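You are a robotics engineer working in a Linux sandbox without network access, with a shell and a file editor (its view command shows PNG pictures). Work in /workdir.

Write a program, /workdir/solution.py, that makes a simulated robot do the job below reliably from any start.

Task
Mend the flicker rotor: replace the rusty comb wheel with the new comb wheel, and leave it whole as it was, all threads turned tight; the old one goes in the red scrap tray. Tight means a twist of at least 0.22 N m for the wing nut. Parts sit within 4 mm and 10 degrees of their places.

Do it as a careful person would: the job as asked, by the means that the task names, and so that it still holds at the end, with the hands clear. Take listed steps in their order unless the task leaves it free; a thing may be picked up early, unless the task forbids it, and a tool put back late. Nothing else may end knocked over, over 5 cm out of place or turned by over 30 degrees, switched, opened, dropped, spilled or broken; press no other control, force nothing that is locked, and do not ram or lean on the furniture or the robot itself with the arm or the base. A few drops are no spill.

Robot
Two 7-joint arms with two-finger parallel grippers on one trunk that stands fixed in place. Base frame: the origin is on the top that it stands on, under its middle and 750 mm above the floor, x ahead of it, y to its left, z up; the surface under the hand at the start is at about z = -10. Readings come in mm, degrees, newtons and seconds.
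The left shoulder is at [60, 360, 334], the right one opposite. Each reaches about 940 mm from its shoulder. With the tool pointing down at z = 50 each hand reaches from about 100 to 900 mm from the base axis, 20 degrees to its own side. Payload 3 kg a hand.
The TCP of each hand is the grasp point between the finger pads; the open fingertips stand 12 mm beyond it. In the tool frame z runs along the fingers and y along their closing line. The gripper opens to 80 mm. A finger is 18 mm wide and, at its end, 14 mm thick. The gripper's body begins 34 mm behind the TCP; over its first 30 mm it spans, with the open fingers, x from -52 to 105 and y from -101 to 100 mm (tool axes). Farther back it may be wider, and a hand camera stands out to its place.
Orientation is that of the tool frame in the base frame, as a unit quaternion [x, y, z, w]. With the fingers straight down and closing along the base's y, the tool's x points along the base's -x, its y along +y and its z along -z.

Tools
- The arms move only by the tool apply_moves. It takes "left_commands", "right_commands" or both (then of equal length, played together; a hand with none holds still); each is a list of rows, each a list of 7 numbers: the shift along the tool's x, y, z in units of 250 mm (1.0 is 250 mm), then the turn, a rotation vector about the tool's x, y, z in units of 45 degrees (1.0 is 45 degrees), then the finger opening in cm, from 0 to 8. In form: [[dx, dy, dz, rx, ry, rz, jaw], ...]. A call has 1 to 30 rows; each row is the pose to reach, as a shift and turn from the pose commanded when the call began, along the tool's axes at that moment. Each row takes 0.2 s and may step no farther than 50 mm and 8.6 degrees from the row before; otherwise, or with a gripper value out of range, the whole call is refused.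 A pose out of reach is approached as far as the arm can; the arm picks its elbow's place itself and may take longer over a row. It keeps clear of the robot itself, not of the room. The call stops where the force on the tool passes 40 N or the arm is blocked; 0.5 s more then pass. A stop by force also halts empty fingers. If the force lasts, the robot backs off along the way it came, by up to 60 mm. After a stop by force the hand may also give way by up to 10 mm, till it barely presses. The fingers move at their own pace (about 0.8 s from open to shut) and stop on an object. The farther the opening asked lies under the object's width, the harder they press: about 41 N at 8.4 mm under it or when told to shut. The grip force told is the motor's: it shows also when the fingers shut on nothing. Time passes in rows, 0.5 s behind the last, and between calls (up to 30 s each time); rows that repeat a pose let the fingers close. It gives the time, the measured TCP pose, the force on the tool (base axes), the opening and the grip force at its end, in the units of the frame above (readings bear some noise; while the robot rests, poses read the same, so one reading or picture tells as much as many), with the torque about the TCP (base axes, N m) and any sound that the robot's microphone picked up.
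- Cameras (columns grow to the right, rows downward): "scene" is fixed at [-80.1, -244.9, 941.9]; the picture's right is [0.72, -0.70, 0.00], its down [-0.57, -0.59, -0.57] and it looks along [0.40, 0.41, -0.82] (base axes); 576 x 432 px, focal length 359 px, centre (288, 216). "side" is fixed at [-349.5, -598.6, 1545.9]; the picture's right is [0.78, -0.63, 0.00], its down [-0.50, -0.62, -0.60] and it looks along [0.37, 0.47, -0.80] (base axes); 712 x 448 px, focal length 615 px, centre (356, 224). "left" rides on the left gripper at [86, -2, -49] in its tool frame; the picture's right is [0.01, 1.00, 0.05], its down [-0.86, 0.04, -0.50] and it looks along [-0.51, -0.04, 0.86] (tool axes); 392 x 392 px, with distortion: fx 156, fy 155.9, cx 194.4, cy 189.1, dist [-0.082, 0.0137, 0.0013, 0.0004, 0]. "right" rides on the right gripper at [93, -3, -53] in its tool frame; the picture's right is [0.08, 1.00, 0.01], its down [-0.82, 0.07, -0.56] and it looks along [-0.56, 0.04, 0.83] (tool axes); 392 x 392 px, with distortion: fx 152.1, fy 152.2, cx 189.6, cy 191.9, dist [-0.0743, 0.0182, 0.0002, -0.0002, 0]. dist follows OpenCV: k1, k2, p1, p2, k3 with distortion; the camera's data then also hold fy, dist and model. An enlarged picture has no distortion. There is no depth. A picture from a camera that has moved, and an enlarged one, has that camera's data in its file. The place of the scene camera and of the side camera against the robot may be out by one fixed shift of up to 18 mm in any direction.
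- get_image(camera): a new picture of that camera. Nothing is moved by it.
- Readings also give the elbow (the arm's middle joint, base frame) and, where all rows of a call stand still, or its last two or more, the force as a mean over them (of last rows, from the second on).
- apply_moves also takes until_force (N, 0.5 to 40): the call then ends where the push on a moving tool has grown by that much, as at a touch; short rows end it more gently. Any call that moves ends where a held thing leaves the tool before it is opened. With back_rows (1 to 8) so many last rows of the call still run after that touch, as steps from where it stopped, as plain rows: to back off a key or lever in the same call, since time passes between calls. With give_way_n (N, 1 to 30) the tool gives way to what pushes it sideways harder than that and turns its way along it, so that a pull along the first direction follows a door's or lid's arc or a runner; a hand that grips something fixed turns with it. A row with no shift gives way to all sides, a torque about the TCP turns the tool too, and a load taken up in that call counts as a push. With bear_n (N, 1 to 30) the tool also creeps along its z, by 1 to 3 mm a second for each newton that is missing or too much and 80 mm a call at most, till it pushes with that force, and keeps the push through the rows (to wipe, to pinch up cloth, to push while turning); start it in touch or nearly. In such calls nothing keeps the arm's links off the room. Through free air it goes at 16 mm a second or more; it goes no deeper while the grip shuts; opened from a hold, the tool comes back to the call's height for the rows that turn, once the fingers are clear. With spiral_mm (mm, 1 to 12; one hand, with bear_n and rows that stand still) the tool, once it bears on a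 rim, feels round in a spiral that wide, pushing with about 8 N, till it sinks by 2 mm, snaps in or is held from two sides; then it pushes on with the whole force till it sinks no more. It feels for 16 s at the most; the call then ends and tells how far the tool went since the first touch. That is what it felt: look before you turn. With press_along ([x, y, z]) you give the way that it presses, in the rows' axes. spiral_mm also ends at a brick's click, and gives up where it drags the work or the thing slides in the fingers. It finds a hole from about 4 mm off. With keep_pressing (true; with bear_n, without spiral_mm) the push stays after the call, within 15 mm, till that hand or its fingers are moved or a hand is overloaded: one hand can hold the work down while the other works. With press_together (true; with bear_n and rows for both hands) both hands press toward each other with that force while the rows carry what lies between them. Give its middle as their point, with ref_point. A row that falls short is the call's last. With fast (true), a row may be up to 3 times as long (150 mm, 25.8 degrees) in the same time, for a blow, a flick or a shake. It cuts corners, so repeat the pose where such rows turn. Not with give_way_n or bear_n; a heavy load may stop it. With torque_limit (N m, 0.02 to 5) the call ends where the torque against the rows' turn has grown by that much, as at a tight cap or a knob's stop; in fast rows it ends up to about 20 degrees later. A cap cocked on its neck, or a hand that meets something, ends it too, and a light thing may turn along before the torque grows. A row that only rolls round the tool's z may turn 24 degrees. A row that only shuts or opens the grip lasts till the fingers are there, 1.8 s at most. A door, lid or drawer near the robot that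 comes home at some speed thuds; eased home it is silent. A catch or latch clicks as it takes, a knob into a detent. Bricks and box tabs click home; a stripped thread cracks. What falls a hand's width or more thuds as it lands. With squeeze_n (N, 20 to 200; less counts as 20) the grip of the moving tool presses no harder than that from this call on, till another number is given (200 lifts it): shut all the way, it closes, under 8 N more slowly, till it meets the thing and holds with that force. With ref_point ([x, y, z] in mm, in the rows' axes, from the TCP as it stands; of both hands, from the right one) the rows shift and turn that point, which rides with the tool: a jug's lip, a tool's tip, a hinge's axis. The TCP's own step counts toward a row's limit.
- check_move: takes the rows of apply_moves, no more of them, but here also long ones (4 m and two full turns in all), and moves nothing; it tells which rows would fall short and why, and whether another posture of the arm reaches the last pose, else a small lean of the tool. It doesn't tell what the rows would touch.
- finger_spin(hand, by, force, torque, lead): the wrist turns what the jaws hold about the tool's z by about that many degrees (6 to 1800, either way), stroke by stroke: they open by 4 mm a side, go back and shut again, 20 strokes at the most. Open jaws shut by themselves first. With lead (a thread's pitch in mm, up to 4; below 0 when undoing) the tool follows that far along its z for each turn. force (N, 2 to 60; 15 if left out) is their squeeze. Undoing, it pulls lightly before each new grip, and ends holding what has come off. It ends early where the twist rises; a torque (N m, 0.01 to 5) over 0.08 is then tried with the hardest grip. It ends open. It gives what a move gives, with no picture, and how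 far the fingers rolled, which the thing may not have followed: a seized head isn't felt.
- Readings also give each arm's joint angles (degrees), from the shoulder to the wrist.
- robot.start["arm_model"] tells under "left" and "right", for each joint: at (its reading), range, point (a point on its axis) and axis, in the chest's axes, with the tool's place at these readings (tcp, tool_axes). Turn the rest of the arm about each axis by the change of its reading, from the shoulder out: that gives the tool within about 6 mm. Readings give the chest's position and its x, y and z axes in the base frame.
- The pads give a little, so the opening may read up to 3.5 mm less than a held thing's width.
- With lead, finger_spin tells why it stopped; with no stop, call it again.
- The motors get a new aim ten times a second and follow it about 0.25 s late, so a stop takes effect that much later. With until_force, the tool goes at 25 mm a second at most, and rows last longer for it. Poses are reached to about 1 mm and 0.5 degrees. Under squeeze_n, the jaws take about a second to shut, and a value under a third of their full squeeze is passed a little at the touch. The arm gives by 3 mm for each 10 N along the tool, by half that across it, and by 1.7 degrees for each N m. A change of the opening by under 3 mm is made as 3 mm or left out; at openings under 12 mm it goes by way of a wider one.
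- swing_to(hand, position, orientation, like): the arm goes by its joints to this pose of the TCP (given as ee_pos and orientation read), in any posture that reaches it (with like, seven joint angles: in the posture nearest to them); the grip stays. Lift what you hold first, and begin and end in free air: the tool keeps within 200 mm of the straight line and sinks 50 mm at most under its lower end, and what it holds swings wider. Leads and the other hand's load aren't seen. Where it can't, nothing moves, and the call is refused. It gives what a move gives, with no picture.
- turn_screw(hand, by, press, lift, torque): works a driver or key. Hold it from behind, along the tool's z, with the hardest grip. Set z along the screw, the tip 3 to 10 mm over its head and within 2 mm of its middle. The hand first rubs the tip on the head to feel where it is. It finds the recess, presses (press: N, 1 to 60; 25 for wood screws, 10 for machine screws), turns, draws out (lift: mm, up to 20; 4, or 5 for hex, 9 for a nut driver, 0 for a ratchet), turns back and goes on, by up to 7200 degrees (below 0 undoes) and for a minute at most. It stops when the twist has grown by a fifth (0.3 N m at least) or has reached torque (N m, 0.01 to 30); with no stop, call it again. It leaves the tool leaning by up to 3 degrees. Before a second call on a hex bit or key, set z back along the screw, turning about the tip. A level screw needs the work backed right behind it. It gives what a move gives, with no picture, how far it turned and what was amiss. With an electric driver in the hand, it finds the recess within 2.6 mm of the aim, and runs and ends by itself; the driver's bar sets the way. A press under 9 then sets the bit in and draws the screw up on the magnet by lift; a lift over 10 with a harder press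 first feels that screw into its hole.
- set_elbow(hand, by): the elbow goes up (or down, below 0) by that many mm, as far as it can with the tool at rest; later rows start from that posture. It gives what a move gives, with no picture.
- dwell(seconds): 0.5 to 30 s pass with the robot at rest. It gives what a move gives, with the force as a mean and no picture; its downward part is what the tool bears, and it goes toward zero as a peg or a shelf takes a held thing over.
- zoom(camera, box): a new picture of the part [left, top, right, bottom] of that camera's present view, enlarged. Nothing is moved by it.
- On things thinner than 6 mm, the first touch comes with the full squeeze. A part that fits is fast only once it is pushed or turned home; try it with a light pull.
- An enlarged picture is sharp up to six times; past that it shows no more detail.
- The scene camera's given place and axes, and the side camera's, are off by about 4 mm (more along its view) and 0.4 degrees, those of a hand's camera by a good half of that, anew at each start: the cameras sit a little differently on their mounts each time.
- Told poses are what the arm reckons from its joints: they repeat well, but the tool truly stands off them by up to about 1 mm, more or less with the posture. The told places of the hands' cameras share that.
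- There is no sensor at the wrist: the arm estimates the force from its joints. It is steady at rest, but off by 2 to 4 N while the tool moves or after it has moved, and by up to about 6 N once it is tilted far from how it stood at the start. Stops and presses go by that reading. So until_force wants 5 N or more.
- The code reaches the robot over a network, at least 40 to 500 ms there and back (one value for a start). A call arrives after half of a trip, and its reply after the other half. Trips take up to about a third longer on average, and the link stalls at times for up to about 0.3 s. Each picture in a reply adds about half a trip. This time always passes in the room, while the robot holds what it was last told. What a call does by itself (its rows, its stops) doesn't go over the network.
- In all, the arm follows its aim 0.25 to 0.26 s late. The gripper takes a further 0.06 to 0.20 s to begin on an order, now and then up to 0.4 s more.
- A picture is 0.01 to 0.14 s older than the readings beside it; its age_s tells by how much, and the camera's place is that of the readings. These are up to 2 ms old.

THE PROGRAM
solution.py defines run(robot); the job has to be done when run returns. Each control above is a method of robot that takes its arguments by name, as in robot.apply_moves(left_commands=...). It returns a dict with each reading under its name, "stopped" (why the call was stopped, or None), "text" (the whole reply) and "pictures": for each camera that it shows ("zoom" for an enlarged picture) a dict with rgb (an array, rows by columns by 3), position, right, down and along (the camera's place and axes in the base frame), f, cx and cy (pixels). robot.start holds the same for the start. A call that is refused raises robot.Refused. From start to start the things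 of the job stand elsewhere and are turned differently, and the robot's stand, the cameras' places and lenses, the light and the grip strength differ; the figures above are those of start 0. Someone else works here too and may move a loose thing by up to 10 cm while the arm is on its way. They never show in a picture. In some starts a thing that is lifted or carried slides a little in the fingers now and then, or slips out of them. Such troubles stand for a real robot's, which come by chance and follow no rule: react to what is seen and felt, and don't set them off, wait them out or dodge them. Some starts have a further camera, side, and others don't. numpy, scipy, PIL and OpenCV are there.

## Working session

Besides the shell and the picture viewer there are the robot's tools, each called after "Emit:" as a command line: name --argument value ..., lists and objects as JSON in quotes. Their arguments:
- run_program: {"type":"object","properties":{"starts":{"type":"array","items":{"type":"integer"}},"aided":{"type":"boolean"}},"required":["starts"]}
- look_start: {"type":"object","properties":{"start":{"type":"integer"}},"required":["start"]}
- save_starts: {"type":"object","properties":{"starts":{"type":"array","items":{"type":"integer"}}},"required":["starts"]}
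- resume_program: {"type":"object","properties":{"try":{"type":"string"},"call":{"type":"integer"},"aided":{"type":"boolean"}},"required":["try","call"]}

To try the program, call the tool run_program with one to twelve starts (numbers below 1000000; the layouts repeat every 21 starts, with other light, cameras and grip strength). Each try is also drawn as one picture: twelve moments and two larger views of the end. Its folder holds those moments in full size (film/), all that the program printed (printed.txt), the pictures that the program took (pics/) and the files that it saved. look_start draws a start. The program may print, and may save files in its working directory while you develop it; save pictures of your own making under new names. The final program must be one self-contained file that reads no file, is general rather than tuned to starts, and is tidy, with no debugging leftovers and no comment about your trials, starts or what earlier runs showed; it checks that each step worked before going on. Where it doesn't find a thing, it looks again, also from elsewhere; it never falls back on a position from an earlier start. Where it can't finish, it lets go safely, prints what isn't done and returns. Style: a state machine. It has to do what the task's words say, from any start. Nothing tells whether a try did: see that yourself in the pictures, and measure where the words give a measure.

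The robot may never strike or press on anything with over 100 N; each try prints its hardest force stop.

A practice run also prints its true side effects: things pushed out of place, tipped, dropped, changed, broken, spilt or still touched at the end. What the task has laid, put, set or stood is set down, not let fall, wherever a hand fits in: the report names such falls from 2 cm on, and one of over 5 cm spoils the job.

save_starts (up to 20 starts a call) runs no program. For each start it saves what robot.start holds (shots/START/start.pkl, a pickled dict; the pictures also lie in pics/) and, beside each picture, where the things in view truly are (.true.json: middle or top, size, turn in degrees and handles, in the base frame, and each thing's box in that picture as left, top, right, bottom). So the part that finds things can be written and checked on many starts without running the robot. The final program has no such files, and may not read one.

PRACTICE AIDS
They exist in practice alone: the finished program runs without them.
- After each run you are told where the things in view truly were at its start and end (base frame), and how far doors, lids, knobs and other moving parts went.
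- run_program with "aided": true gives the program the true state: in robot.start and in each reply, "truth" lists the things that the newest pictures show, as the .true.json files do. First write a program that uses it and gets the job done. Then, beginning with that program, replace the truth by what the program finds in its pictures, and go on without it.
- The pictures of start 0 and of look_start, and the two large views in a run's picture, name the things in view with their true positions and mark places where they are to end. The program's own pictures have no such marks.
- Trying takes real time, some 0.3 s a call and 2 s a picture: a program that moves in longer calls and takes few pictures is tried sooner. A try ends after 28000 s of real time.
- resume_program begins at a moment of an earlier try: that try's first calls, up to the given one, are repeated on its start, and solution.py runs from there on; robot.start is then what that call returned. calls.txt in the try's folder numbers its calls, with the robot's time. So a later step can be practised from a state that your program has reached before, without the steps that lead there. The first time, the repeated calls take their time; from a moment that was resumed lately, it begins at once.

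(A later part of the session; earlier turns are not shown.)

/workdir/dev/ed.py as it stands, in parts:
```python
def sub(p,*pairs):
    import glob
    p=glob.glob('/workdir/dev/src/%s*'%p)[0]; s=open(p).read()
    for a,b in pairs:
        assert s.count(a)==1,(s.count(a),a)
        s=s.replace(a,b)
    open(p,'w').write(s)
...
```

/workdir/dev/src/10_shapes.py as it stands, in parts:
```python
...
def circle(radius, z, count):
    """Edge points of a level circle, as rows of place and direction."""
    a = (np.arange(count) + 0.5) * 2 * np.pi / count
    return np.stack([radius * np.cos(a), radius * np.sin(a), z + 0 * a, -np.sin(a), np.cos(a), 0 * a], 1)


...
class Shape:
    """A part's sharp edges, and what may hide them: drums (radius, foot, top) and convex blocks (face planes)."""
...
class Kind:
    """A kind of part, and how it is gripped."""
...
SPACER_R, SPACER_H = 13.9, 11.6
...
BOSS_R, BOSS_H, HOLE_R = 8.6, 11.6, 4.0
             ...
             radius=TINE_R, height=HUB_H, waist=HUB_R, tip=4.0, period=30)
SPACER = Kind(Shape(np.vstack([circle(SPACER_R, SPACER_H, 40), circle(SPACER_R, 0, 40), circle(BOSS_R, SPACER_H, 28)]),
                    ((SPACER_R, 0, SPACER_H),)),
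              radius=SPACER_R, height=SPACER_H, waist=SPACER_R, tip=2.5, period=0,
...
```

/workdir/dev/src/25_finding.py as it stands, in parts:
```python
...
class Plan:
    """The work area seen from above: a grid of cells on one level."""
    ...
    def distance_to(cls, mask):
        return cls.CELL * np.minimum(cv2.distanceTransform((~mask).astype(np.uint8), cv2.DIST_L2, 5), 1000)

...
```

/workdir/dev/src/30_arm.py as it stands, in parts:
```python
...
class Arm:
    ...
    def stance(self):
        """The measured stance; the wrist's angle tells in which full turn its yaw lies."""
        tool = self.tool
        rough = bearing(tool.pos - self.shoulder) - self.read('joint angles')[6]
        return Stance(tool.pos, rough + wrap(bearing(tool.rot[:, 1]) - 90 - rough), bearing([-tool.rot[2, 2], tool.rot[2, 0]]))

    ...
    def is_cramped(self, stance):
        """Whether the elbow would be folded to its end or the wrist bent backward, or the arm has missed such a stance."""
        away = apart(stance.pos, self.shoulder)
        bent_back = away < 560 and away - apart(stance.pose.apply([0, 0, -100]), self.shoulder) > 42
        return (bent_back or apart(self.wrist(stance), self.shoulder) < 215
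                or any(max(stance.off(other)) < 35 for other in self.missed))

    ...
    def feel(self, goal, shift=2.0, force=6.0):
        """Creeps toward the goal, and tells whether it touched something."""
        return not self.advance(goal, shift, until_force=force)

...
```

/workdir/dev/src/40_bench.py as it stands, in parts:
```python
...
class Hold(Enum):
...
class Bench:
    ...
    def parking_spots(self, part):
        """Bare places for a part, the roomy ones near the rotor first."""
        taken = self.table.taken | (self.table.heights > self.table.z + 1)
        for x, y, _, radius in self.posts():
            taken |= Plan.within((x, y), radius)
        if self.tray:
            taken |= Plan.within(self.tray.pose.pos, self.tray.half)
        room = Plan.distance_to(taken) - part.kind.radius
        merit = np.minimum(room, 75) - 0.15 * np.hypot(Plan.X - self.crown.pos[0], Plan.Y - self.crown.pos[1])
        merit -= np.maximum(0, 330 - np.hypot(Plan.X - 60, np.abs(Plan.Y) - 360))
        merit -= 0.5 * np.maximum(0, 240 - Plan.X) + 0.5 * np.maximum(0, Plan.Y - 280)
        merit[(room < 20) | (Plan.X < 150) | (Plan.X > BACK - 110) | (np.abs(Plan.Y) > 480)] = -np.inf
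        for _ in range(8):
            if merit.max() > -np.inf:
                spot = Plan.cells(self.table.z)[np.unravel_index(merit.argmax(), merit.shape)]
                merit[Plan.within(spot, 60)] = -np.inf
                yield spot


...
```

```bash
cd /workdir/dev && cat src/50_mend.py
```

```text
# ---------------------------------------------------------------- the job

SURVEY_PLACES = [(370, -250), (370, -20), (370, 210), (300, 100), (330, -130)]
ROTOR_VIEWS = [(20, 0, 80, 0), (110, 0, 80, 0), (200, 0, 80, 0), (75, 35, 80, 30),
               (70, -20, 75, -20), (70, 0, 90, -110)]       # yaw, lean, height over the top seat, shift ahead
LEANS = (0, -15, 20, 36, 48)
SLIDE = 12.0            # how far a part may slide down to its place where the hand has no room to follow it
NUT_JAW = 56.0          # clears the nut's wings
SNUG = 0.45             # the twist from which the nut is turned by small steps
TIGHT = 0.75            # the 0.22 N m asked for, the drag on the disc, and what the reading may be off
CLEAR_HEIGHT = 330.0
TRIES = 8                # for one step with one part
MOST_STEPS = 400


class State(Enum):
    MAKE_ROOM = auto()
    SURVEY = auto()
    MEASURE = auto()
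    DECIDE = auto()
    UNSCREW = auto()
    TAKE_OFF = auto()
    PARK = auto()
    SCRAP = auto()
    SEARCH = auto()
    PICK_UP = auto()
    PUT_ON = auto()
    TIGHTEN = auto()
    INSPECT = auto()
    RECOVER = auto()
    GIVE_UP = auto()
    DONE = auto()


class Mend:
    """The state machine. Each state is the method of its name, which returns the next state."""

    def __init__(self, robot):
        self.robot, self.arm = robot, Arm(robot)
        self.state = State.MAKE_ROOM
        self.bench = self.pilot = None
        self.overviews, self.crown = [], None
        self.rusty = self.nut = None
        self.rust = None        # the redness that parts the rusty wheel from the good ones
        self.goal = []          # the stack as it is to be
        self.part = None        # the part being dealt with
        self.scrapped = self.tight = False
        self.troubles, self.regrips, self.last_trouble = Counter(), Counter(), None

    def run(self):
        steps = 0
        while self.state is not State.DONE:
            steps += 1
            if steps > MOST_STEPS:
                self.state = State.GIVE_UP
            log('STATE', self.state.name, self.part and self.part.name)  #DBG
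            try:
                self.state = getattr(self, self.state.name.lower())()
            except (Trouble, self.robot.Refused, ValueError, IndexError) as trouble:
                if isinstance(trouble, (ValueError, IndexError)) and not isinstance(trouble, self.robot.Refused): log(_tb.format_exc()); print('BUG', end=' ')  #DBG
                self.state = self.setback(trouble, State.RECOVER)

    def setback(self, trouble, remedy):
        """Counts a trouble. Gives the state that remedies it, unless it has come too often."""
        log('TROUBLE', self.state.name, trouble); print(self.state.name, self.part and self.part.name, ':', str(trouble)[:60])  #DBG
        self.last_trouble = trouble
        self.troubles[self.state, self.part] += 1
        return remedy if self.troubles[self.state, self.part] < TRIES else State.GIVE_UP

    # ------------------------------------------------------------ states

    def make_room(self):
        """Lifts the right hand and puts the left arm aside."""
        self.arm.go(self.arm.stance.at_height(max(360, self.arm.stance.pos[2])))
        park_left_arm(self.robot)
        return State.SURVEY

    def survey(self):
        """Looks over the table from above and finds the rotor."""
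        arm, found = self.arm, []
        self.overviews = []
        for k, (x, y) in enumerate(SURVEY_PLACES):
            arm.go(Stance(np.array([x, y, 340.0]), 0, 30))
            self.overviews.append(arm.look())
            view = arm.look(np.array([x - 70, y, 0]), 250)
            found += crown_sightings([view], upright([x - 70, y, TOP_SEAT - 5], 0, 1), range(0, 30, 5), 300)
            score, self.crown = max(found, key=lambda item: item[0], default=(0, None))
            if k >= 2 and score > CLEAR:
                log('crown', score, self.crown.pos)  #DBG
                return State.MEASURE
        raise Trouble('the rotor is not to be seen')

    def measure(self):
        """Views the rotor from all round, which tells its place and size, the camera's mount and the rusty seat."""
        arm = self.arm
        arm.go(Stance(at_height(self.crown.pos, 340), 20))
        arm.go(Stance(self.crown.pos + 180 * UP, 20))
        views = [arm.look(self.crown.pos + 10 * UP, 70)]
        score, crown = crown_sightings(views, replace(self.crown, scale=1), range(0, 30, 3), 35)[0]
        if score < CLEAR:
            raise Trouble('the rotor is not where it seemed to be')
        rough = Bench(crown, Table(self.overviews, crown.pos[2] - TOP_SEAT, crown.pos))
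        pilot = Pilot(arm, rough)
        for yaw, lean, height, ahead in ROTOR_VIEWS:
            stance = Stance(crown.pos + turn('z', yaw) @ [ahead, 0, height], yaw, lean)
            if pilot.headroom(stance, OPEN) > 15 and pilot.way_to(stance):
                pilot.travel(stance)
                views.append(arm.look(crown.pos + 10 * UP, 62))
        crown, views = calibrate(views, crown, arm.mount)
        for view in self.overviews:
            view.set_mount(arm.mount)
        log('crown', crown.pos, crown.yaw, crown.scale * 96, arm.mount, [round(v.score(CROWN, crown), 2) for v in views], truth('comb wheel'))  #DBG

        bench = Bench(crown, Table(self.overviews, crown.pos[2] - TOP_SEAT * crown.scale, crown.pos))
        bench.tray, share = bench.table.find_tray(self.overviews)
        if share < 0.6:
            raise Trouble('the scrap tray is not to be seen')
        wheels = [part for part in bench.stack if part.kind is WHEEL]
        reds = [redness(views, part.seat, [p.seat for p in wheels[k + 1:]]) for k, part in enumerate(wheels)]
        log('reds', np.round(reds, 2).tolist(), 'tray', bench.tray.pose.pos, bench.tray.half, share)  #DBG
        if not max(reds) > np.median(reds) + 0.1:
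            raise Trouble('no wheel looks rusty')
        self.rusty, self.nut = wheels[int(np.argmax(reds))], bench.stack[-1]
        self.rusty.name, self.rust = 'rusty wheel', (max(reds) + np.median(reds)) / 2
        guess = replace(crown, pos=at_height(crown.pos, bench.table.z))
        seen = [pose for score, pose in sightings(self.overviews, WHEEL.shape, variants(guess, range(0, 30, 6)), 500, 2)
                if score > CLEAR and apart(pose.pos, crown.pos) > BASE_R]
        log('new wheel', [p.pos for p in seen])  #DBG
        self.part = Part('new wheel', WHEEL, best_of(self.overviews, WHEEL.shape, seen or [guess]), self.rusty.seat)
        bench.loose.append(self.part)
        self.goal = [self.part if part is self.rusty else part for part in bench.stack]
        self.bench, self.pilot = bench, Pilot(arm, bench)
        return State.DECIDE if seen else State.SEARCH

    def decide(self):
        """Picks the next step from where the parts are."""
        stack, held = self.bench.stack, self.pilot.held
        if held:
            self.part = held
            if held is self.rusty:
                return State.SCRAP
            return State.PUT_ON if held.hold is Hold.PROPER and held is self.next_on() else State.PARK
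        self.arm.unwind()
        strays = [part for part in self.bench.loose if part is not self.rusty and part.pose.pos[2] > self.bench.table.z + 2]
        if strays:
            self.part = strays[0]
            return State.PICK_UP
        if self.rusty in stack:
            self.part = stack[-1]
            return State.UNSCREW if self.part is self.nut else State.TAKE_OFF
        if stack != self.goal or not self.scrapped:
            self.part = self.next_on() if self.scrapped else self.rusty
            return State.PICK_UP
        return State.INSPECT if self.tight else State.TIGHTEN

    def unscrew(self):
        """Undoes the nut by half turns, until a light pull lifts it."""
        arm, (start, end) = self.arm, self.stroke_ends()
        grip = self.reach_for_nut(start + 45)
        for _ in range(24):
            self.shut_on(self.nut)
            if not arm.screw(end - grip.yaw):
                raise Trouble('the nut does not turn')
            grip = Stance(grip.pos + (end - grip.yaw) * PITCH / 360 * UP, end)
            if not arm.feel(grip.raised(8), shift=1, force=7):
                self.take(self.nut, upright(grip.pos - (12 + NUT.tip - 8) * UP, end, self.nut.seat.scale))
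                self.draw_off()
                return State.DECIDE
            grip = self.swing_back(grip, start)
        raise Trouble('the nut does not come off')

    def take_off(self):
        """Draws the topmost part off the shaft, with the hand leaning where the stud is in its way."""
        part, pilot = self.part, self.pilot
        if part is self.rusty:
            self.look_for_tray()
        stance, _ = self.grip_for(part, {Hold.PROPER: (36, 48, 0) if part is self.rusty else (0, 36, 48)})
        pilot.travel(pilot.hover(stance).raised(15))
        view = self.arm.look(part.seat.pos + 8 * UP, 58)
        if not self.is_seated(part, view):
            raise Trouble(f'the {part.name} is not on its seat')
        if part.kind is WHEEL and self.bench.shaft_yaw is None:
            self.bench.shaft_yaw = with_bore(view, part.seat).yaw
            log('shaft yaw', self.bench.shaft_yaw, truth('comb wheel'))  #DBG
        self.reach_down(stance)
        self.shut_on(part)
        self.take(part, part.seat)
        self.draw_off()
        return State.DECIDE

    def park(self):
        """Sets the held part down on a bare spot of the table. One that could not be righted is laid another way round."""
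        part, pilot, table = self.part, self.pilot, self.bench.table
        yaws = YAWS
        if part.toppled and part.hold is Hold.ANYHOW:
            yaws = [yaw for yaw in YAWS if 50 < abs(yaw - self.arm.stance.yaw) < 130]
        for spot in self.bench.parking_spots(part):
            stance = pilot.choose([setting(pilot.grasp, spot, yaw) for yaw in yaws], part.jaw, drop=5, above=90)
            if not stance:
                continue
            pilot.travel(pilot.hover(stance).raised(90))
            if table.is_bare(self.arm.look(), spot, part.kind.radius + 12, self.held_pose(), part.kind):
                pilot.travel(pilot.hover(stance))
                if self.set_down(stance, 9):
                    return State.DECIDE if self.sight(part) else self.setback(f'the {part.name} does not stand', State.SEARCH)
            table.taken |= Plan.within(spot, part.kind.radius + 12)
        raise Trouble(f'there is no room for the {part.name}')

    def scrap(self):
        """Sets the rusty wheel down in the middle of the tray."""
        pilot, bench = self.pilot, self.bench
        for _ in range(3):
            spot = bench.tray.pose.pos + Tray.FLOOR * UP
            stance = pilot.choose([setting(pilot.grasp, spot, yaw) for yaw in YAWS], self.rusty.jaw, drop=SLIDE, above=20)
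            if not stance:
                self.regrips[self.rusty] += 1
                return self.setback('the tray is out of reach with this grip', State.PARK)
            pilot.travel(pilot.hover(stance).raised(20))
            tray, share = bench.table.find_tray([self.arm.look()], bench.tray.half, self.held_pose())
            log('tray', tray and tray.pose.pos - spot, share, truth('red scrap tray'))  #DBG
            if share > 0.08 and apart(tray.pose.pos, spot) < 12 and self.set_down(stance, 9):
                self.scrapped = self.sight(self.rusty)
                return State.DECIDE if self.scrapped else self.setback('the rusty wheel is not in the tray', State.SEARCH)
            self.look_for_tray()
        raise Trouble('the rusty wheel does not go into the tray')

    def search(self):
        """Looks for a loose part: round its last place from two sides, and then all over the table."""
        part, z = self.part, self.bench.table.z
        near = at_height(part.pose.pos, z)
        far = sorted((np.array([x, y, z]) for x in (180, 400) for y in range(-440, 441, 220)), key=lambda p: apart(p, near))
        self.arm.jaw = OPEN
        for place, yaws in [(near, YAWS[:12]), (near, YAWS[14:]), *((place, YAWS) for place in far)]:
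            view = self.pilot.view_of(place, 160, 290, yaws)
            for pose, close in self.suspects(part, view, place) if view else []:
                if self.examine(part, pose, close):
                    return State.DECIDE
        raise Trouble(f'the {part.name} is not to be found')

    def pick_up(self):
        """Takes up a loose part, after a last look from just above it."""
        part, pilot = self.part, self.pilot
        for _ in range(4):
            stance, lean = self.grip_for(part, self.holds_for(part))
            pilot.travel(pilot.hover(stance))
            if not self.sight(part):
                return self.setback(f'the {part.name} is not where it was', State.SEARCH)
            aimed = min(grips(part, lean), key=lambda other: abs(other.yaw - stance.yaw))
            if max(stance.off(aimed)) < 8:
                self.arm.go(pilot.hover(aimed).raised(-10))
                self.reach_down(aimed)
                self.shut_on(part)
                self.take(part, part.gripped_pose)
                self.draw_off()
                return State.DECIDE if part.hold is Hold.PROPER else self.setback(f'the {part.name} lies badly', State.PARK)
        raise Trouble(f'the {part.name} does not stay in its place')

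    def put_on(self):
        """Threads the held part on the shaft, as it is seen to lie in the fingers."""
        part, arm, pilot = self.part, self.arm, self.pilot
        for _ in range(3):
            stance = pilot.choose(self.seatings(part), part.jaw, drop=SLIDE)
            if not stance:
                self.regrips[part] += 1
                return self.setback('the shaft is out of reach with this grip', State.PARK)
            pilot.travel(pilot.hover(stance))
            self.measure_grasp()
            aimed = min(self.seatings(part), key=lambda other: abs(other.yaw - stance.yaw))
            if max(stance.off(aimed)) < 5:
                break
        clear = self.bench.stud_top[2] - part.seat.pos[2]
        arm.go(aimed.raised(clear + 10), 10)
        arm.go(aimed.raised(clear + 5), 5)
        if part.kind is NUT:
            arm.feel(aimed)
            if arm.stance.pos[2] > aimed.pos[2] + clear - 3:
                arm.wriggle(3)
            self.start_nut()
        else:
            lack = max(0.0, 2 - pilot.headroom(aimed, part.jaw))
            self.thread_on(aimed.raised(lack + 1.5), 1.5 if lack > 2 else 5)
        self.let_go(part.seat.pos)
        if not self.is_seated(part, arm.look(part.seat.pos + 8 * UP, 58)):
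            raise Trouble(f'the {part.name} has not gone home')
        self.bench.stack.append(part)
        return State.DECIDE

    def tighten(self):
        """Runs the nut down by half turns, the last ones slowly, until it bears the full twist."""
        arm, (end, start) = self.arm, self.stroke_ends()
        self.part, idle = self.nut, []
        grip = self.reach_for_nut(start - 45)
< truncated lines 293-344 >
...loose).append(part)
        return State.DECIDE if seated else State.SEARCH

    def give_up(self):
        """Sets down what the hand holds, lifts the hand clear, and tells what is left to do."""
        arm, failing = self.arm, suppress(Trouble, self.robot.Refused)
        with failing:
            if self.pilot and self.pilot.held:
                self.park()
        with failing:
            if self.pilot and self.pilot.held:
                arm.feel(arm.stance.at_height(self.bench.table.z))
        with failing:
            arm.set_jaw(max(arm.width, NUT_JAW))
            arm.feel(arm.stance.at_height(CLEAR_HEIGHT), shift=5, force=25)
        steps = {'scrapping the rusty wheel': self.scrapped,
                 'rebuilding the rotor with the new wheel': self.bench and self.bench.stack == self.goal,
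                 'tightening the wing nut': self.tight}
        print(f'Giving up: {self.last_trouble}. Not done:', ', '.join(s for s in steps if not steps[s]) or 'the last check')
        return State.DONE

    # ------------------------------------------------------------ gripping and setting down

    def holds(self, part):
        if part.hold is Hold.PROPER:
            return abs(self.arm.width + 1 - part.width) < 3.5
        return self.arm.width > EMPTY_BELOW

    def held_pose(self):
        return self.arm.tool.carry(self.pilot.grasp)

    def grip_for(self, part, holds):
        """The stance and lean for the first of the holds, each with its leans, that is to be had."""
        for hold, leans in holds.items():
            part.hold = hold
            for lean in leans:
                stance = self.pilot.choose(grips(part, lean), part.jaw, but=part, drop=4 if part.toppled else 2)
                if stance:
                    self.arm.jaw = part.jaw
                    return stance, lean
        raise Trouble(f'the {part.name} is out of reach')

    def holds_for(self, part):
        """The holds and leans for a loose part. Where a lean has been of no use, the next one comes first."""
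        if part.toppled:
            hold, leans = Hold.RIGHTING, (0,)
        elif part is self.rusty:
            hold, leans = Hold.PROPER, (36, 48, 20, 0, -15)
        else:
            hold, leans = Hold.PROPER, [lean for lean in LEANS if self.fits_on(part, lean)]
        return {hold: np.roll(leans, -self.regrips[part]), Hold.ANYHOW: (*LEANS, -28)}

    def fits_on(self, part, lean):
        """Whether a hand that leans so can bring the part near enough to its seat."""
        stances = [gripping(part.kind, part.seat, yaw, lean) for yaw in YAWS[::3]]
        return max(self.pilot.headroom(stance, part.jaw) for stance in stances) > -SLIDE

    def reach_down(self, stance):
        """Lowers the open fingers round a part. If they just touch what it stands on, they come up a little."""
        if self.arm.feel(stance, shift=3):
            if self.arm.stance.pos[2] > stance.pos[2] + (3 if self.part.hold is Hold.PROPER else 8):
                self.arm.missed.append(self.pilot.hover(stance))
                raise Trouble('the fingers came down on something')
            self.arm.go(self.arm.stance.raised(1))

    def shut_on(self, part):
        self.arm.set_jaw(SHUT)
        if not self.holds(part):
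            self.arm.set_jaw(SHUT)
        if not self.holds(part):
            raise Trouble(f'the fingers have not got the {part.name}')

    def take(self, part, pose):
        (self.bench.stack if part in self.bench.stack else self.bench.loose).remove(part)
        self.pilot.held, self.pilot.grasp = part, self.arm.tool.relative(pose)

    def draw_off(self):
        if self.arm.feel(self.pilot.hover(self.arm.stance), shift=5, force=28):
            raise Trouble(f'the {self.part.name} sticks')

    def let_go(self, place):
        """Opens and lifts the hand off the held part, which is thought to settle upright at the place."""
        part, self.pilot.held = self.part, None
        jaw, part.pose = part.jaw, upright(place, self.held_pose().yaw, part.seat.scale)
        self.arm.set_jaw(jaw)
        self.arm.go(self.pilot.hover(self.arm.stance).raised(10), 15)

    def set_down(self, stance, leeway):
        """Lowers the held part until it rests, and lets go unless that is more than `leeway` too high."""
        lack = max(0.0, -self.pilot.headroom(stance, self.part.jaw))
        self.arm.go(self.pilot.hover(stance).raised(-8))
        self.arm.feel(stance.raised(lack if lack > 3 else -10), shift=3)
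        log('set down', self.arm.stance.pos - stance.pos, lack)  #DBG
        if self.arm.stance.pos[2] > stance.pos[2] + lack + leeway:
            self.arm.go(self.pilot.hover(stance))
            return False
        self.bench.loose.append(self.part)
        self.let_go(self.bench.ground(self.held_pose().pos))
        return True

    # ------------------------------------------------------------ work on the shaft

    def next_on(self):
        """The part that goes on the shaft next; None while the rusty wheel is on it, or when it is full."""
        missing = self.goal[len(self.bench.stack):]
        return missing[0] if missing and self.rusty not in self.bench.stack else None

    def seatings(self, part):
        """The stances in which the held part would be on its seat."""
        grasp, yaws = self.pilot.grasp, YAWS
        if part.kind is WHEEL:
            askew = setting(grasp, part.seat.pos, 0).pose.carry(grasp).yaw - self.bench.shaft_yaw
            yaws = np.arange(-90, 361, 90) - wrap(askew, 90)
        elif part.kind is NUT:
            yaws = self.stroke_ends()[1] - np.array([0, 20, 40])
        return [setting(grasp, part.seat.pos, yaw) for yaw in yaws]

    def thread_on(self, depth, beyond):
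        """Lowers the held part at least to this stance. Where it lands on an edge, it is tried a little aside."""
        arm, aim = self.arm, depth
        for aside in [np.zeros(3), *circle(1.1, 0, 6)[:, :3], np.zeros(3)]:
            arm.feel(aim.raised(-beyond), force=8)
            log('thread_on', arm.stance.pos - depth.pos)  #DBG
            if arm.stance.pos[2] < depth.pos[2]:
                return
            aim = replace(depth, pos=depth.pos + aside)
            arm.go(aim.at_height(arm.stance.pos[2] + 1.5))
        raise Trouble(f'the {self.part.name} does not go on')

    def start_nut(self):
        """Turns the nut half round on the stud while bearing on it, and checks that the thread has caught."""
        arm = self.arm
        here = arm.stance
        offset = (here.pos - self.nut.seat.pos) * [1, 1, 0]
        for first in (0, 90):
            angles = -(first + np.arange(7.5, 91, 7.5))
            level = at_height(self.nut.seat.pos, arm.stance.pos[2])
            arm.bear([Stance(level + turn('z', a) @ offset, here.yaw + a, here.lean) for a in angles])
        if not arm.feel(arm.stance.raised(7), shift=1, force=7):
            raise Trouble('the thread has not caught')

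    def turn_home(self, end, step, idle):
        """Turns the gripped nut to the right as far as the yaw `end`. Tells whether it came to bear the full twist."""
        arm = self.arm
        for _ in range(8):
            rest = arm.stance.yaw - end
            if rest > 3 and not arm.screw(-min(rest, 30 * step), step, torque_limit=SNUG):
                for _ in range(25):
                    arm.screw(-1)
                    if arm.twist - idle > TIGHT:
                        return True
        return False

    def stroke_ends(self):
        middle = np.mean(self.arm.yaw_range(self.bench.stud_top))
        return middle - 90, middle + 90

    def reach_for_nut(self, near_yaw):
        """Sees how the nut stands on the stud, and brings the open fingers down beside its boss."""
        pose = self.nut_on_stud(self.view_stud(near_yaw)) or self.nut_on_stud(self.view_stud(np.mean(self.stroke_ends())))
        if not pose:
            raise Trouble('the nut is not to be seen on the stud')
        grip = gripping(NUT, self.nut.seat, near_yaw + wrap(pose.yaw - near_yaw, 180), 0)
        grip = grip.raised(pose.pos[2] - self.nut.seat.pos[2])
        self.arm.go(grip.at_height(self.bench.stud_top[2] + 40))
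        self.reach_down(grip)
        return grip

    def swing_back(self, grip, yaw):
        """Opens, and rolls the hand round the nut to a new grip."""
        self.arm.set_jaw(NUT_JAW)
        if not self.arm.screw(yaw - grip.yaw):
            raise Trouble('the hand cannot turn round the nut')
        grip = replace(grip, yaw=yaw)
        self.arm.go(grip)
        return grip

    # ------------------------------------------------------------ looking

    def view_stud(self, yaw, part=None):
        """Takes the open hand over the stud, and gives a slanting view of a part's seat, or else of the nut's."""
        self.arm.jaw = NUT_JAW
        self.pilot.travel(Stance(self.bench.stud_top + 55 * UP, np.clip(yaw, *self.stroke_ends())))
        return self.arm.look((part or self.nut).seat.pos + 8 * UP, 58)

    def nut_on_stud(self, view):
        """The nut's pose on the stud, or None."""
        seat = self.nut.seat
        found = [item for lift in (0, 3, 6) for item in
                 sightings([view], NUT.shape, variants(replace(seat, pos=seat.pos + lift * UP), range(0, 180, 6)), 4, 1)]
        score, pose = max(found, key=lambda item: item[0], default=(0, None))
        log('nut', score, pose and (on_axis(view, pose, seat).pos - seat.pos, round(pose.yaw)), truth('wing nut'))  #DBG
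        return on_axis(view, pose, seat) if score > FAINT else None

    def is_seated(self, part, view):
        if part.kind is NUT:
            seated = bool(self.nut_on_stud(view))
        else:
            found = sightings([view], part.kind.shape, variants(part.seat, (-4, 0, 4)), 3, 1)
            log('seated', [(round(s, 2), p.pos - part.seat.pos, round(p.yaw - part.seat.yaw, 1)) for s, p in found])  #DBG
            seated = any(score > self.least_score(part, pose) and apart(pose.pos, part.seat.pos) < 2.5 for score, pose in found)
        if seated:
            part.pose = part.seat
        return seated

    def least_score(self, part, pose):
        """The rusty wheel lacks half of its tines, and a toppled part is easily mistaken."""
        return 0.2 if part is self.rusty else CLEAR if pose.tilt > TOPPLED else FAINT

    def suspects(self, part, view, place):
        """What looks like the part in a wide view and in a closer one, as pairs of pose and close view."""
        kind, scale, found = part.kind, part.seat.scale, []
        rough = resting(view, kind, place, scale, 190, 4)
        if apart(place, part.seat.pos) < 150:
            rough += [item for spot, radius in self.bench.ledges() for item in resting(view, kind, spot, scale, radius, 2)]
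        for score, pose in sorted(rough, key=lambda item: -item[0]):
            spot = at_height(pose.pos, kind.lowest(pose))
            if (score > 0.15 and len(found) < 4 and not self.is_another(part, pose)
                    and all(np.linalg.norm(pose.pos - other.pos) > 20 for _, other, _ in found)):
                close = self.arm.look(pose.pos, kind.radius + 25)
                found += [(*item, close) for item in resting(close, kind, spot, scale, 15, 1)[:1]]
                log('suspect', score, pose.pos, pose.tilt, '->', found and (round(found[-1][0], 2), found[-1][1].pos, round(found[-1][1].tilt)))  #DBG
        return [item[1:] for item in sorted(found, key=lambda item: -item[0]) if item[0] > self.least_score(part, item[1])]

    def examine(self, part, pose, close):
        """Views a suspect from two more sides. If it is the part, notes how it lies."""
        kind = part.kind
        views = [close, *filter(None, (self.pilot.view_of(pose.pos, kind.radius + 30, 180, yaws, (-10, 50, 15))
                                       for yaws in (YAWS[:12], YAWS[15:])))]
        pose = triangulate(views, kind.shape, pose)
        scores = [view.score(kind.shape, pose) for view in views]
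        log('examine', np.round(scores, 2).tolist(), pose.pos, 'tilt', pose.tilt, 'yaw', pose.yaw, 'low', kind.lowest(pose) - self.bench.table.z)  #DBG
        if np.mean(sorted(scores)[-2:]) < self.least_score(part, pose) + 0.08 or self.is_another(part, pose):
            return False
        if kind is WHEEL:
            pose = with_bore(close, pose)
            if (redness(views, pose, []) > self.rust) != (part is self.rusty):
                return False
        ground = self.bench.ground(pose.pos)
        part.pose = upright(ground, pose.yaw, pose.scale) if pose.tilt < 4 and pose.pos[2] < ground[2] + 2 else pose
        return True

    def is_another(self, part, pose):
        others = [other for other in self.bench.stack + self.bench.loose if other is not part]
        return any(np.linalg.norm(pose.pos - other.pose.pos) < 11 for other in others)

    def sight(self, part):
        """Whether a loose part lies about where it is thought to, seen from where the hand is. Notes its pose."""
        kind, last = part.kind, part.pose
        view = self.arm.look(last.pos, 62)
        found = sightings([view], kind.shape, [last], 20, 1)
        to_beat = max((score for score, _ in found), default=0) + 0.05
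        found += [item for item in resting(view, kind, at_height(last.pos, kind.lowest(last)), last.scale, 20, 2)
                  if item[0] > to_beat]
        for score, pose in sorted(found, key=lambda item: -item[0])[:4]:
            log('sight', score, pose.pos, pose.yaw, 'tilt', pose.tilt, 'from', last.pos)  #DBG
            if score > self.least_score(part, pose) + 0.08 and not self.is_another(part, pose):
                part.pose = with_bore(view, pose) if kind is WHEEL else pose
                return True
        return False

    def measure_grasp(self):
        """Sees how the held part lies in the fingers now."""
        expected = self.held_pose()
        score, pose = in_fingers(self.arm.look(expected.pos + 6 * UP, 58), self.part.kind, expected)
        log('grasp', self.part.name, score, np.round(self.arm.tool.rot.T @ (pose.pos - expected.pos), 2).tolist(), 'yaw', pose.yaw - expected.yaw, 'tilt', pose.tilt, 'y', self.arm.tool.local(pose.pos)[1])  #DBG
        if score < FAINT:
            raise Trouble(f'the {self.part.name} is not to be seen in the fingers')
        self.pilot.grasp = self.arm.tool.relative(pose)

    def look_for_tray(self):
        """Sees where the tray stands now."""
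        bench, pilot = self.bench, self.pilot
        for distance in (290, 380):
            view = pilot.view_of(bench.tray.pose.pos, 240, distance)
            if not view:
                continue
            tray, share = bench.table.find_tray([view], bench.tray.half, pilot.held and self.held_pose())
            log('tray', tray and tray.pose.pos, share, truth('red scrap tray'))  #DBG
            if share > 0.6:
                bench.tray = tray
                return
        raise Trouble('the scrap tray is not to be seen')


def run(robot):
    Mend(robot).run()
```

```bash
cd /workdir/dev && sed -n 286,350p src/50_mend.py; cat build.py wrap.py ed.py lg x4.py x7.py
```

```text
        return State.DECIDE

    def tighten(self):
        """Runs the nut down by half turns, the last ones slowly, until it bears the full twist."""
        arm, (end, start) = self.arm, self.stroke_ends()
        self.part, idle = self.nut, []
        grip = self.reach_for_nut(start - 45)
        seated = gripping(NUT, self.nut.seat, 0, 0).pos[2]
        for _ in range(24):
            idle.append(arm.twist)
            self.shut_on(self.nut)
            grip = Stance(at_height(grip.pos, max(seated - 1.2, grip.pos[2] + (end - grip.yaw) * PITCH / 360)), end)
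            self.tight = self.turn_home(end, 15 if grip.pos[2] > seated + 0.3 else 3, np.median(idle))
            if self.tight:
                break
            grip = self.swing_back(grip, arm.stance.yaw + 180)
        log('twist', arm.twist, np.median(idle), grip.pos[2] - seated)  #DBG
        arm.set_jaw(NUT_JAW)
        arm.go(self.pilot.hover(arm.stance).raised(15))
        return State.DECIDE if self.tight else self.setback('the nut does not get tight', State.TIGHTEN)

    def inspect(self):
        """Checks the rotor and the tray, and lifts the hand clear."""
        bench, self.part = self.bench, self.nut
        view = self.view_stud(self.arm.stance.yaw)
        nut = self.nut_on_stud(view)
        crowns = sightings([view], CROWN, variants(bench.crown, (-5, 0, 5)), 3, 1)
        log('final nut gap', nut and nut.pos - self.nut.seat.pos, [(s, p.pos - bench.crown.pos, p.yaw - bench.crown.yaw) for s, p in crowns])  #DBG
        if not nut or not any(score > FAINT for score, _ in crowns):
            raise Trouble('the rotor does not look whole')
        if nut.pos[2] > self.nut.seat.pos[2] + 2.5:
            self.tight = False
            return self.setback('the nut jams short of its seat', State.UNSCREW)
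        self.part = self.rusty
        self.look_for_tray()
        self.scrapped = self.sight(self.rusty) and bench.tray.holds(self.rusty.pose.pos, 30)
        if not self.scrapped:
            return self.setback('the rusty wheel is not in the tray', State.SEARCH)
        self.arm.go(self.arm.stance.at_height(CLEAR_HEIGHT))
        print('The rotor is mended and the rusty wheel lies in the scrap tray.')
        return State.DONE

    def recover(self):
        """Gets the hand clear after a trouble, and takes stock of the part that it was dealing with."""
        if self.bench is None:
            return State.SURVEY
        arm, pilot, bench, part = self.arm, self.pilot, self.bench, self.part
        if pilot.held and self.holds(part) and not arm.feel(pilot.hover(arm.stance), shift=5, force=25):
            return State.DECIDE
        arm.set_jaw(max(arm.width, part.jaw))
        if pilot.held:
            part.pose, pilot.held = upright(bench.ground(arm.stance.pos), 0, part.seat.scale), None
        arm.feel(pilot.hover(arm.stance), shift=5, force=25)
        if part in bench.stack[:-1] + bench.loose:
            return State.DECIDE
        seated = any(self.is_seated(part, self.view_stud(yaw, part)) for yaw in (arm.stance.yaw, np.mean(self.stroke_ends())))
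        if part in bench.stack:
            bench.stack.remove(part)
        (bench.stack if seated else bench.loose).append(part)
        return State.DECIDE if seated else State.SEARCH

    def give_up(self):
        """Sets down what the hand holds, lifts the hand clear, and tells what is left to do."""
        arm, failing = self.arm, suppress(Trouble, self.robot.Refused)
        with failing:
import sys, glob
mode = sys.argv[1]
s = ''.join(open(f).read() for f in sorted(glob.glob('/workdir/dev/src/*.py')))
if mode == 'final':
    s = ''.join(l for l in s.splitlines(True) if '#DBG' not in l).rstrip() + '\n'
else:
    s += ''.join(open(f).read() for f in sys.argv[2:]) + open('/workdir/dev/wrap.py').read()
compile(s, 'solution.py', 'exec')
open('/workdir/solution.py', 'w').write(s); print(len(s.splitlines()), 'lines')

# ---- development wrapper
import pickle as _pk, time as _time, traceback as _tb
np.set_printoptions(precision=1, suppress=True, linewidth=200)
_LOG = open('log.txt', 'w')
def log(*a): print(*[round(float(x), 2) if isinstance(x, (float, np.floating)) else x for x in a], file=_LOG, flush=True)
TRUTH = []
def truth(name): return [(t['centre'], t['yaw'], t['tilt'], t['foot_top_z'][0]) for t in TRUTH if t['name'] == name and 'centre' in t]
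class _Spy:
    def __init__(s, robot): s.r, s.start, s.Refused, s.n, s.k, s.last = robot, robot.start, robot.Refused, 0, 0, robot.start; TRUTH[:] = robot.start.get('truth') or []
    def __getattr__(s, name):
        def call(**kw):
            s.n += 1
            r = getattr(s.r, name)(**kw)
            opts = {k: (np.round(v, 2).tolist() if not isinstance(v, str) else v) for k, v in kw.items() if not k.endswith('commands') and k != 'camera'}
            if name == 'check_move':
                if 'every row' not in r['text']: log('   ', s.n, 'check', r['text'][:170].replace('\n', ' '))
                return r
            if 'right_ee_pos' in r: s.last = r
            if r.get('pictures'):
                s.k += 1; TRUTH[:] = r.get('truth') or []
                _pk.dump(dict(picture=list(r['pictures'].values())[0], truth=r.get('truth'), **{k: s.last['right_'+k] for k in ('ee_pos', 'orientation', 'width')}), open('v%03d.pkl' % s.k, 'wb'))
                log('   ', s.n, name, 'v%03d' % s.k, opts)
            else:
                R = Rotation.from_quat(r['right_orientation']).as_matrix()
                extra = [l.split('; the commanded pose')[0].replace('(right hand): the force on the tool changed by as much as was asked', 'TOUCH')[:260] for l in r['text'].split('\n') if not l.startswith(('left', 'right', 'chest', 'time_s', 'stops so', 'head'))]
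                log('   ', s.n, name[:5], len(kw.get('right_commands', [])), opts or '', 't', r['time_s'], np.array(r['right_ee_pos']), 'yaw %.1f lean %.1f' % ((bearing(R[:, 1])-90+70) % 360-70, bearing([-R[2, 2], R[2, 0]])),
                    'F', np.array(r['right_ft_force']), 'Tz', r['right_ft_torque'][2], 'w', r['right_width'], 'J', *[int(a) for a in r['right_joint angles'][:6]], *extra)
            return r
        return call
_run = run
def run(robot):
    t = _time.time(), _time.process_time()
    try: _run(_Spy(robot))
    except Exception as e: log(_tb.format_exc()); print('CRASH', repr(e))
    finally: log('real', _time.time()-t[0], 'cpu', _time.process_time()-t[1])
def sub(p,*pairs):
    import glob
    p=glob.glob('/workdir/dev/src/%s*'%p)[0]; s=open(p).read()
    for a,b in pairs:
        assert s.count(a)==1,(s.count(a),a)
        s=s.replace(a,b)
    open(p,'w').write(s)
def fn(p,name,new):
    """replaces a whole def"""
    import glob,re
    p=glob.glob('/workdir/dev/src/%s*'%p)[0]; L=open(p).read().split('\n')
    i=[k for k,l in enumerate(L) if re.match(r'\s*def %s\('%name,l)]; assert len(i)>=1,name; i=i[0]
    ind=len(L[i])-len(L[i].lstrip()); j=i+1
    while j<len(L) and (not L[j].strip() or len(L[j])-len(L[j].lstrip())>ind): j+=1
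    while not L[j-1].strip(): j-=1
    if not new: j+=1
    open(p,'w').write('\n'.join(L[:i]+(new.strip('\n').split('\n') if new else [])+L[j:]))
#!/bin/bash
# lg run pattern before after [nth]
f=/workdir/runs/$1/log.txt; n=$(grep -n -- "$2" $f | sed -n "${5:-1}p" | cut -d: -f1)
sed -n "$((n-$3)),$((n+$4))p" $f | grep -v "^suspect\| zoom v\|get_image" | sed "s/ J [-0-9 ]*/ /; s/right hand would fall short: //; s/ F \[[^]]*\] Tz [-0-9.]*//; s/'until_force': /uf/; s/  */ /g" | cut -c1-${W:-170}

# dev harness: lets parts fall on purpose, to practise the recovery
import random
_rng = random.Random(SEED)
_put_on, _set = Mend.put_on, Mend.setback
_left = Counter(DROPS)
def _drop(self, orig):
    part, pilot, arm = self.part, self.pilot, self.arm
    if _left[part.name] <= 0 or part.hold is not Hold.PROPER:
        if STOP and sum(_left.values()) <= 0 and part.hold is Hold.PROPER: print('all drops recovered'); return State.GIVE_UP
        return orig(self)
    _left[part.name] -= 1
    self.troubles.clear()
    r = _rng.uniform(*RADII); a = _rng.uniform(-140, -40)
    place = self.bench.stud_top + turn('z', a) @ [r, 0, 36]
    here = arm.stance
    pilot.travel(pilot.choose([Stance(place, y, here.lean) for y in YAWS], 40, drop=30) or Stance(place, 90, here.lean))
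    goal = replace(arm.stance, pos=arm.stance.pos + turn('z', a) @ [_rng.choice([-1, 1]) * 30, 0, 0])
    rows = arm._rows(arm.stance.steps_to(goal, 20, 8))
    for row in rows: row[6] = (part.width + 8) / 10
    arm.reply = arm.robot.apply_moves(right_commands=rows); arm.jaw = part.width + 8
    arm.reply = arm.robot.dwell(seconds=2)
    arm.look()
    name = {WHEEL: 'comb wheel', SPACER: 'brass spacer', DISC: 'end disc', NUT: 'wing nut'}[part.kind] if part is not self.rusty else 'rusty comb wheel'
    t = [x for x in truth(name) if all(np.linalg.norm(np.array(x[0]) - o.pose.pos - [0, 0, 7]) > 9 for o in self.bench.stack + self.bench.loose)]
    msg = ('DROP', part.name, round(r), [(x[0], 'tilt', x[2], 'r', round(apart(x[0], part.seat.pos)), 'h', round(x[3] - self.bench.table.z)) for x in t])
    log(*msg); print(*msg)
    return State.RECOVER
for _n in ('put_on', 'park', 'scrap'):
    setattr(Mend, _n, (lambda o: lambda self: _drop(self, o) if self.state is not State.GIVE_UP else o(self))(getattr(Mend, _n)))
_dec = Mend.decide
def _decide(self):
    if not self.pilot.held and self.part in self.bench.loose and getattr(self, 'fell', None) is self.part: return State.PICK_UP
    if self.pilot.held and self.pilot.held.hold is Hold.PROPER: self.fell = self.part if _left[self.part.name] > 0 else None
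    return _dec(self)
Mend.decide = _decide

# dev harness: topples parts on purpose
import random
_r7 = random.Random(SEED)
_park = Mend.park
_left7 = Counter(TOPPLE)
def _topple(self):
    part, pilot, arm = self.part, self.pilot, self.arm
    if self.state is State.GIVE_UP or part.hold is not Hold.PROPER: return _park(self)
    if _left7[part.name] <= 0:
        if sum(_left7.values()) <= 0: print('all topples recovered'); return State.GIVE_UP
        self.fell = None
        return _park(self)
    _left7[part.name] -= 1; self.troubles.clear(); self.fell = part
    _park(self)
    if part.kind is NUT:
        part.hold = Hold.ANYHOW
        s = pilot.choose([gripping(NUT, part.pose, part.pose.yaw + a, 0).raised(3) for a in (-270, -90, 90, 270)], part.jaw, but=part, drop=4)
    else: s = pilot.choose([gripping(SPACER, part.pose, a, -20) for a in YAWS], part.jaw, but=part, drop=4)
    arm.jaw = part.jaw; pilot.travel(pilot.hover(s)); arm.feel(s); arm.set_jaw(SHUT); self.take(part, part.pose); self.draw_off()
    for spot in self.bench.parking_spots(part):
        yaws = list(YAWS); _r7.shuffle(yaws)
        lean = _r7.uniform(62, 80) if part.kind is NUT else 70
        for y in yaws[:8]:
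            s = pilot.choose([Stance(spot + 14 * UP, y, lean)], part.jaw, drop=40)
            if s: break
        if s: break
    s = s.raised(max(0, -pilot.headroom(s, part.jaw)) + 4)
    pilot.travel(pilot.hover(s)); arm.feel(s)
    arm.set_jaw(part.jaw + 10); arm.go(pilot.hover(s).raised(30)); arm.go(replace(arm.stance, lean=45))
    arm.look()
    name = {SPACER: 'brass spacer', NUT: 'wing nut'}[part.kind]
    msg = ('TOPPLE', part.name, [x[1:3] for x in truth(name) if x[0][2] < 30]); log(*msg); print(*msg)
    pilot.held = None; part.pose = upright(spot, 0, part.seat.scale); self.bench.loose.append(part)
    return State.SEARCH
Mend.park = _topple
_dec = Mend.decide
def _decide(self):
    if not self.pilot.held and self.part in self.bench.loose and getattr(self, 'fell', None) is self.part: self.arm.unwind(); return State.PICK_UP
    return _dec(self)
Mend.decide = _decide
_gf = Mend.grip_for
def _gf2(self, part, holds):
    r = _gf(self, part, holds); log('HOLD', part.hold.name, r[1], 'tilt', part.pose.tilt)
    if part.hold is not Hold.PROPER: print('  ', part.hold.name, round(part.pose.tilt), end=' ')
    return r
Mend.grip_for = _gf2
```

```bash
cd /workdir/dev && python3 - <<'E'
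from ed import *
sub('10',("""SPACER = Kind(Shape(np.vstack([circle(SPACER_R, SPACER_H, 40), circle(SPACER_R, 0, 40), circle(BOSS_R, SPACER_H, 28)]),
                    ((SPACER_R, 0, SPACER_H),)),""",
"""SPACER = Kind(Shape(np.vstack([circle(r, z, count) for r, count in ((SPACER_R, 40), (BOSS_R, 28)) for z in (SPACER_H, 0)]),
                    ((SPACER_R, 0, SPACER_H),)),"""))
sub('30',("self.shoulder) > 42","self.shoulder) > 50"))
sub('40',("""        room = Plan.distance_to(taken) - part.kind.radius
        merit = np.minimum(room, 75) - 0.15""","""        room = Plan.distance_to(taken) - part.kind.radius
        merit = np.minimum(room, 120 if part.toppled else 75)
        merit -= 0.15"""))
sub('50',("""        if self.arm.feel(stance, shift=3):
            if self.arm.stance.pos[2] > stance.pos[2] + (3 if self.part.hold is Hold.PROPER else 8):""",
"""        shift, leeway = (3, 3) if self.part.hold is Hold.PROPER else (1.5, 8)
        if self.arm.feel(stance, shift):
            if self.arm.stance.pos[2] > stance.pos[2] + leeway:"""))
E
grep -n "merit" src/40_bench.py; python3 build.py dev
```

```text
114:        merit = np.minimum(room, 120 if part.toppled else 75)
115:        merit -= 0.15 * np.hypot(Plan.X - self.crown.pos[0], Plan.Y - self.crown.pos[1])
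116:        merit -= np.maximum(0, 330 - np.hypot(Plan.X - 60, np.abs(Plan.Y) - 360))
117:        merit -= 0.5 * np.maximum(0, 240 - Plan.X) + 0.5 * np.maximum(0, Plan.Y - 280)
118:        merit[(room < 20) | (Plan.X < 150) | (Plan.X > BACK - 110) | (np.abs(Plan.Y) > 480)] = -np.inf
120:            if merit.max() > -np.inf:
121:                spot = Plan.cells(self.table.z)[np.unravel_index(merit.argmax(), merit.shape)]
122:                merit[Plan.within(spot, 60)] = -np.inf
1744 lines
```

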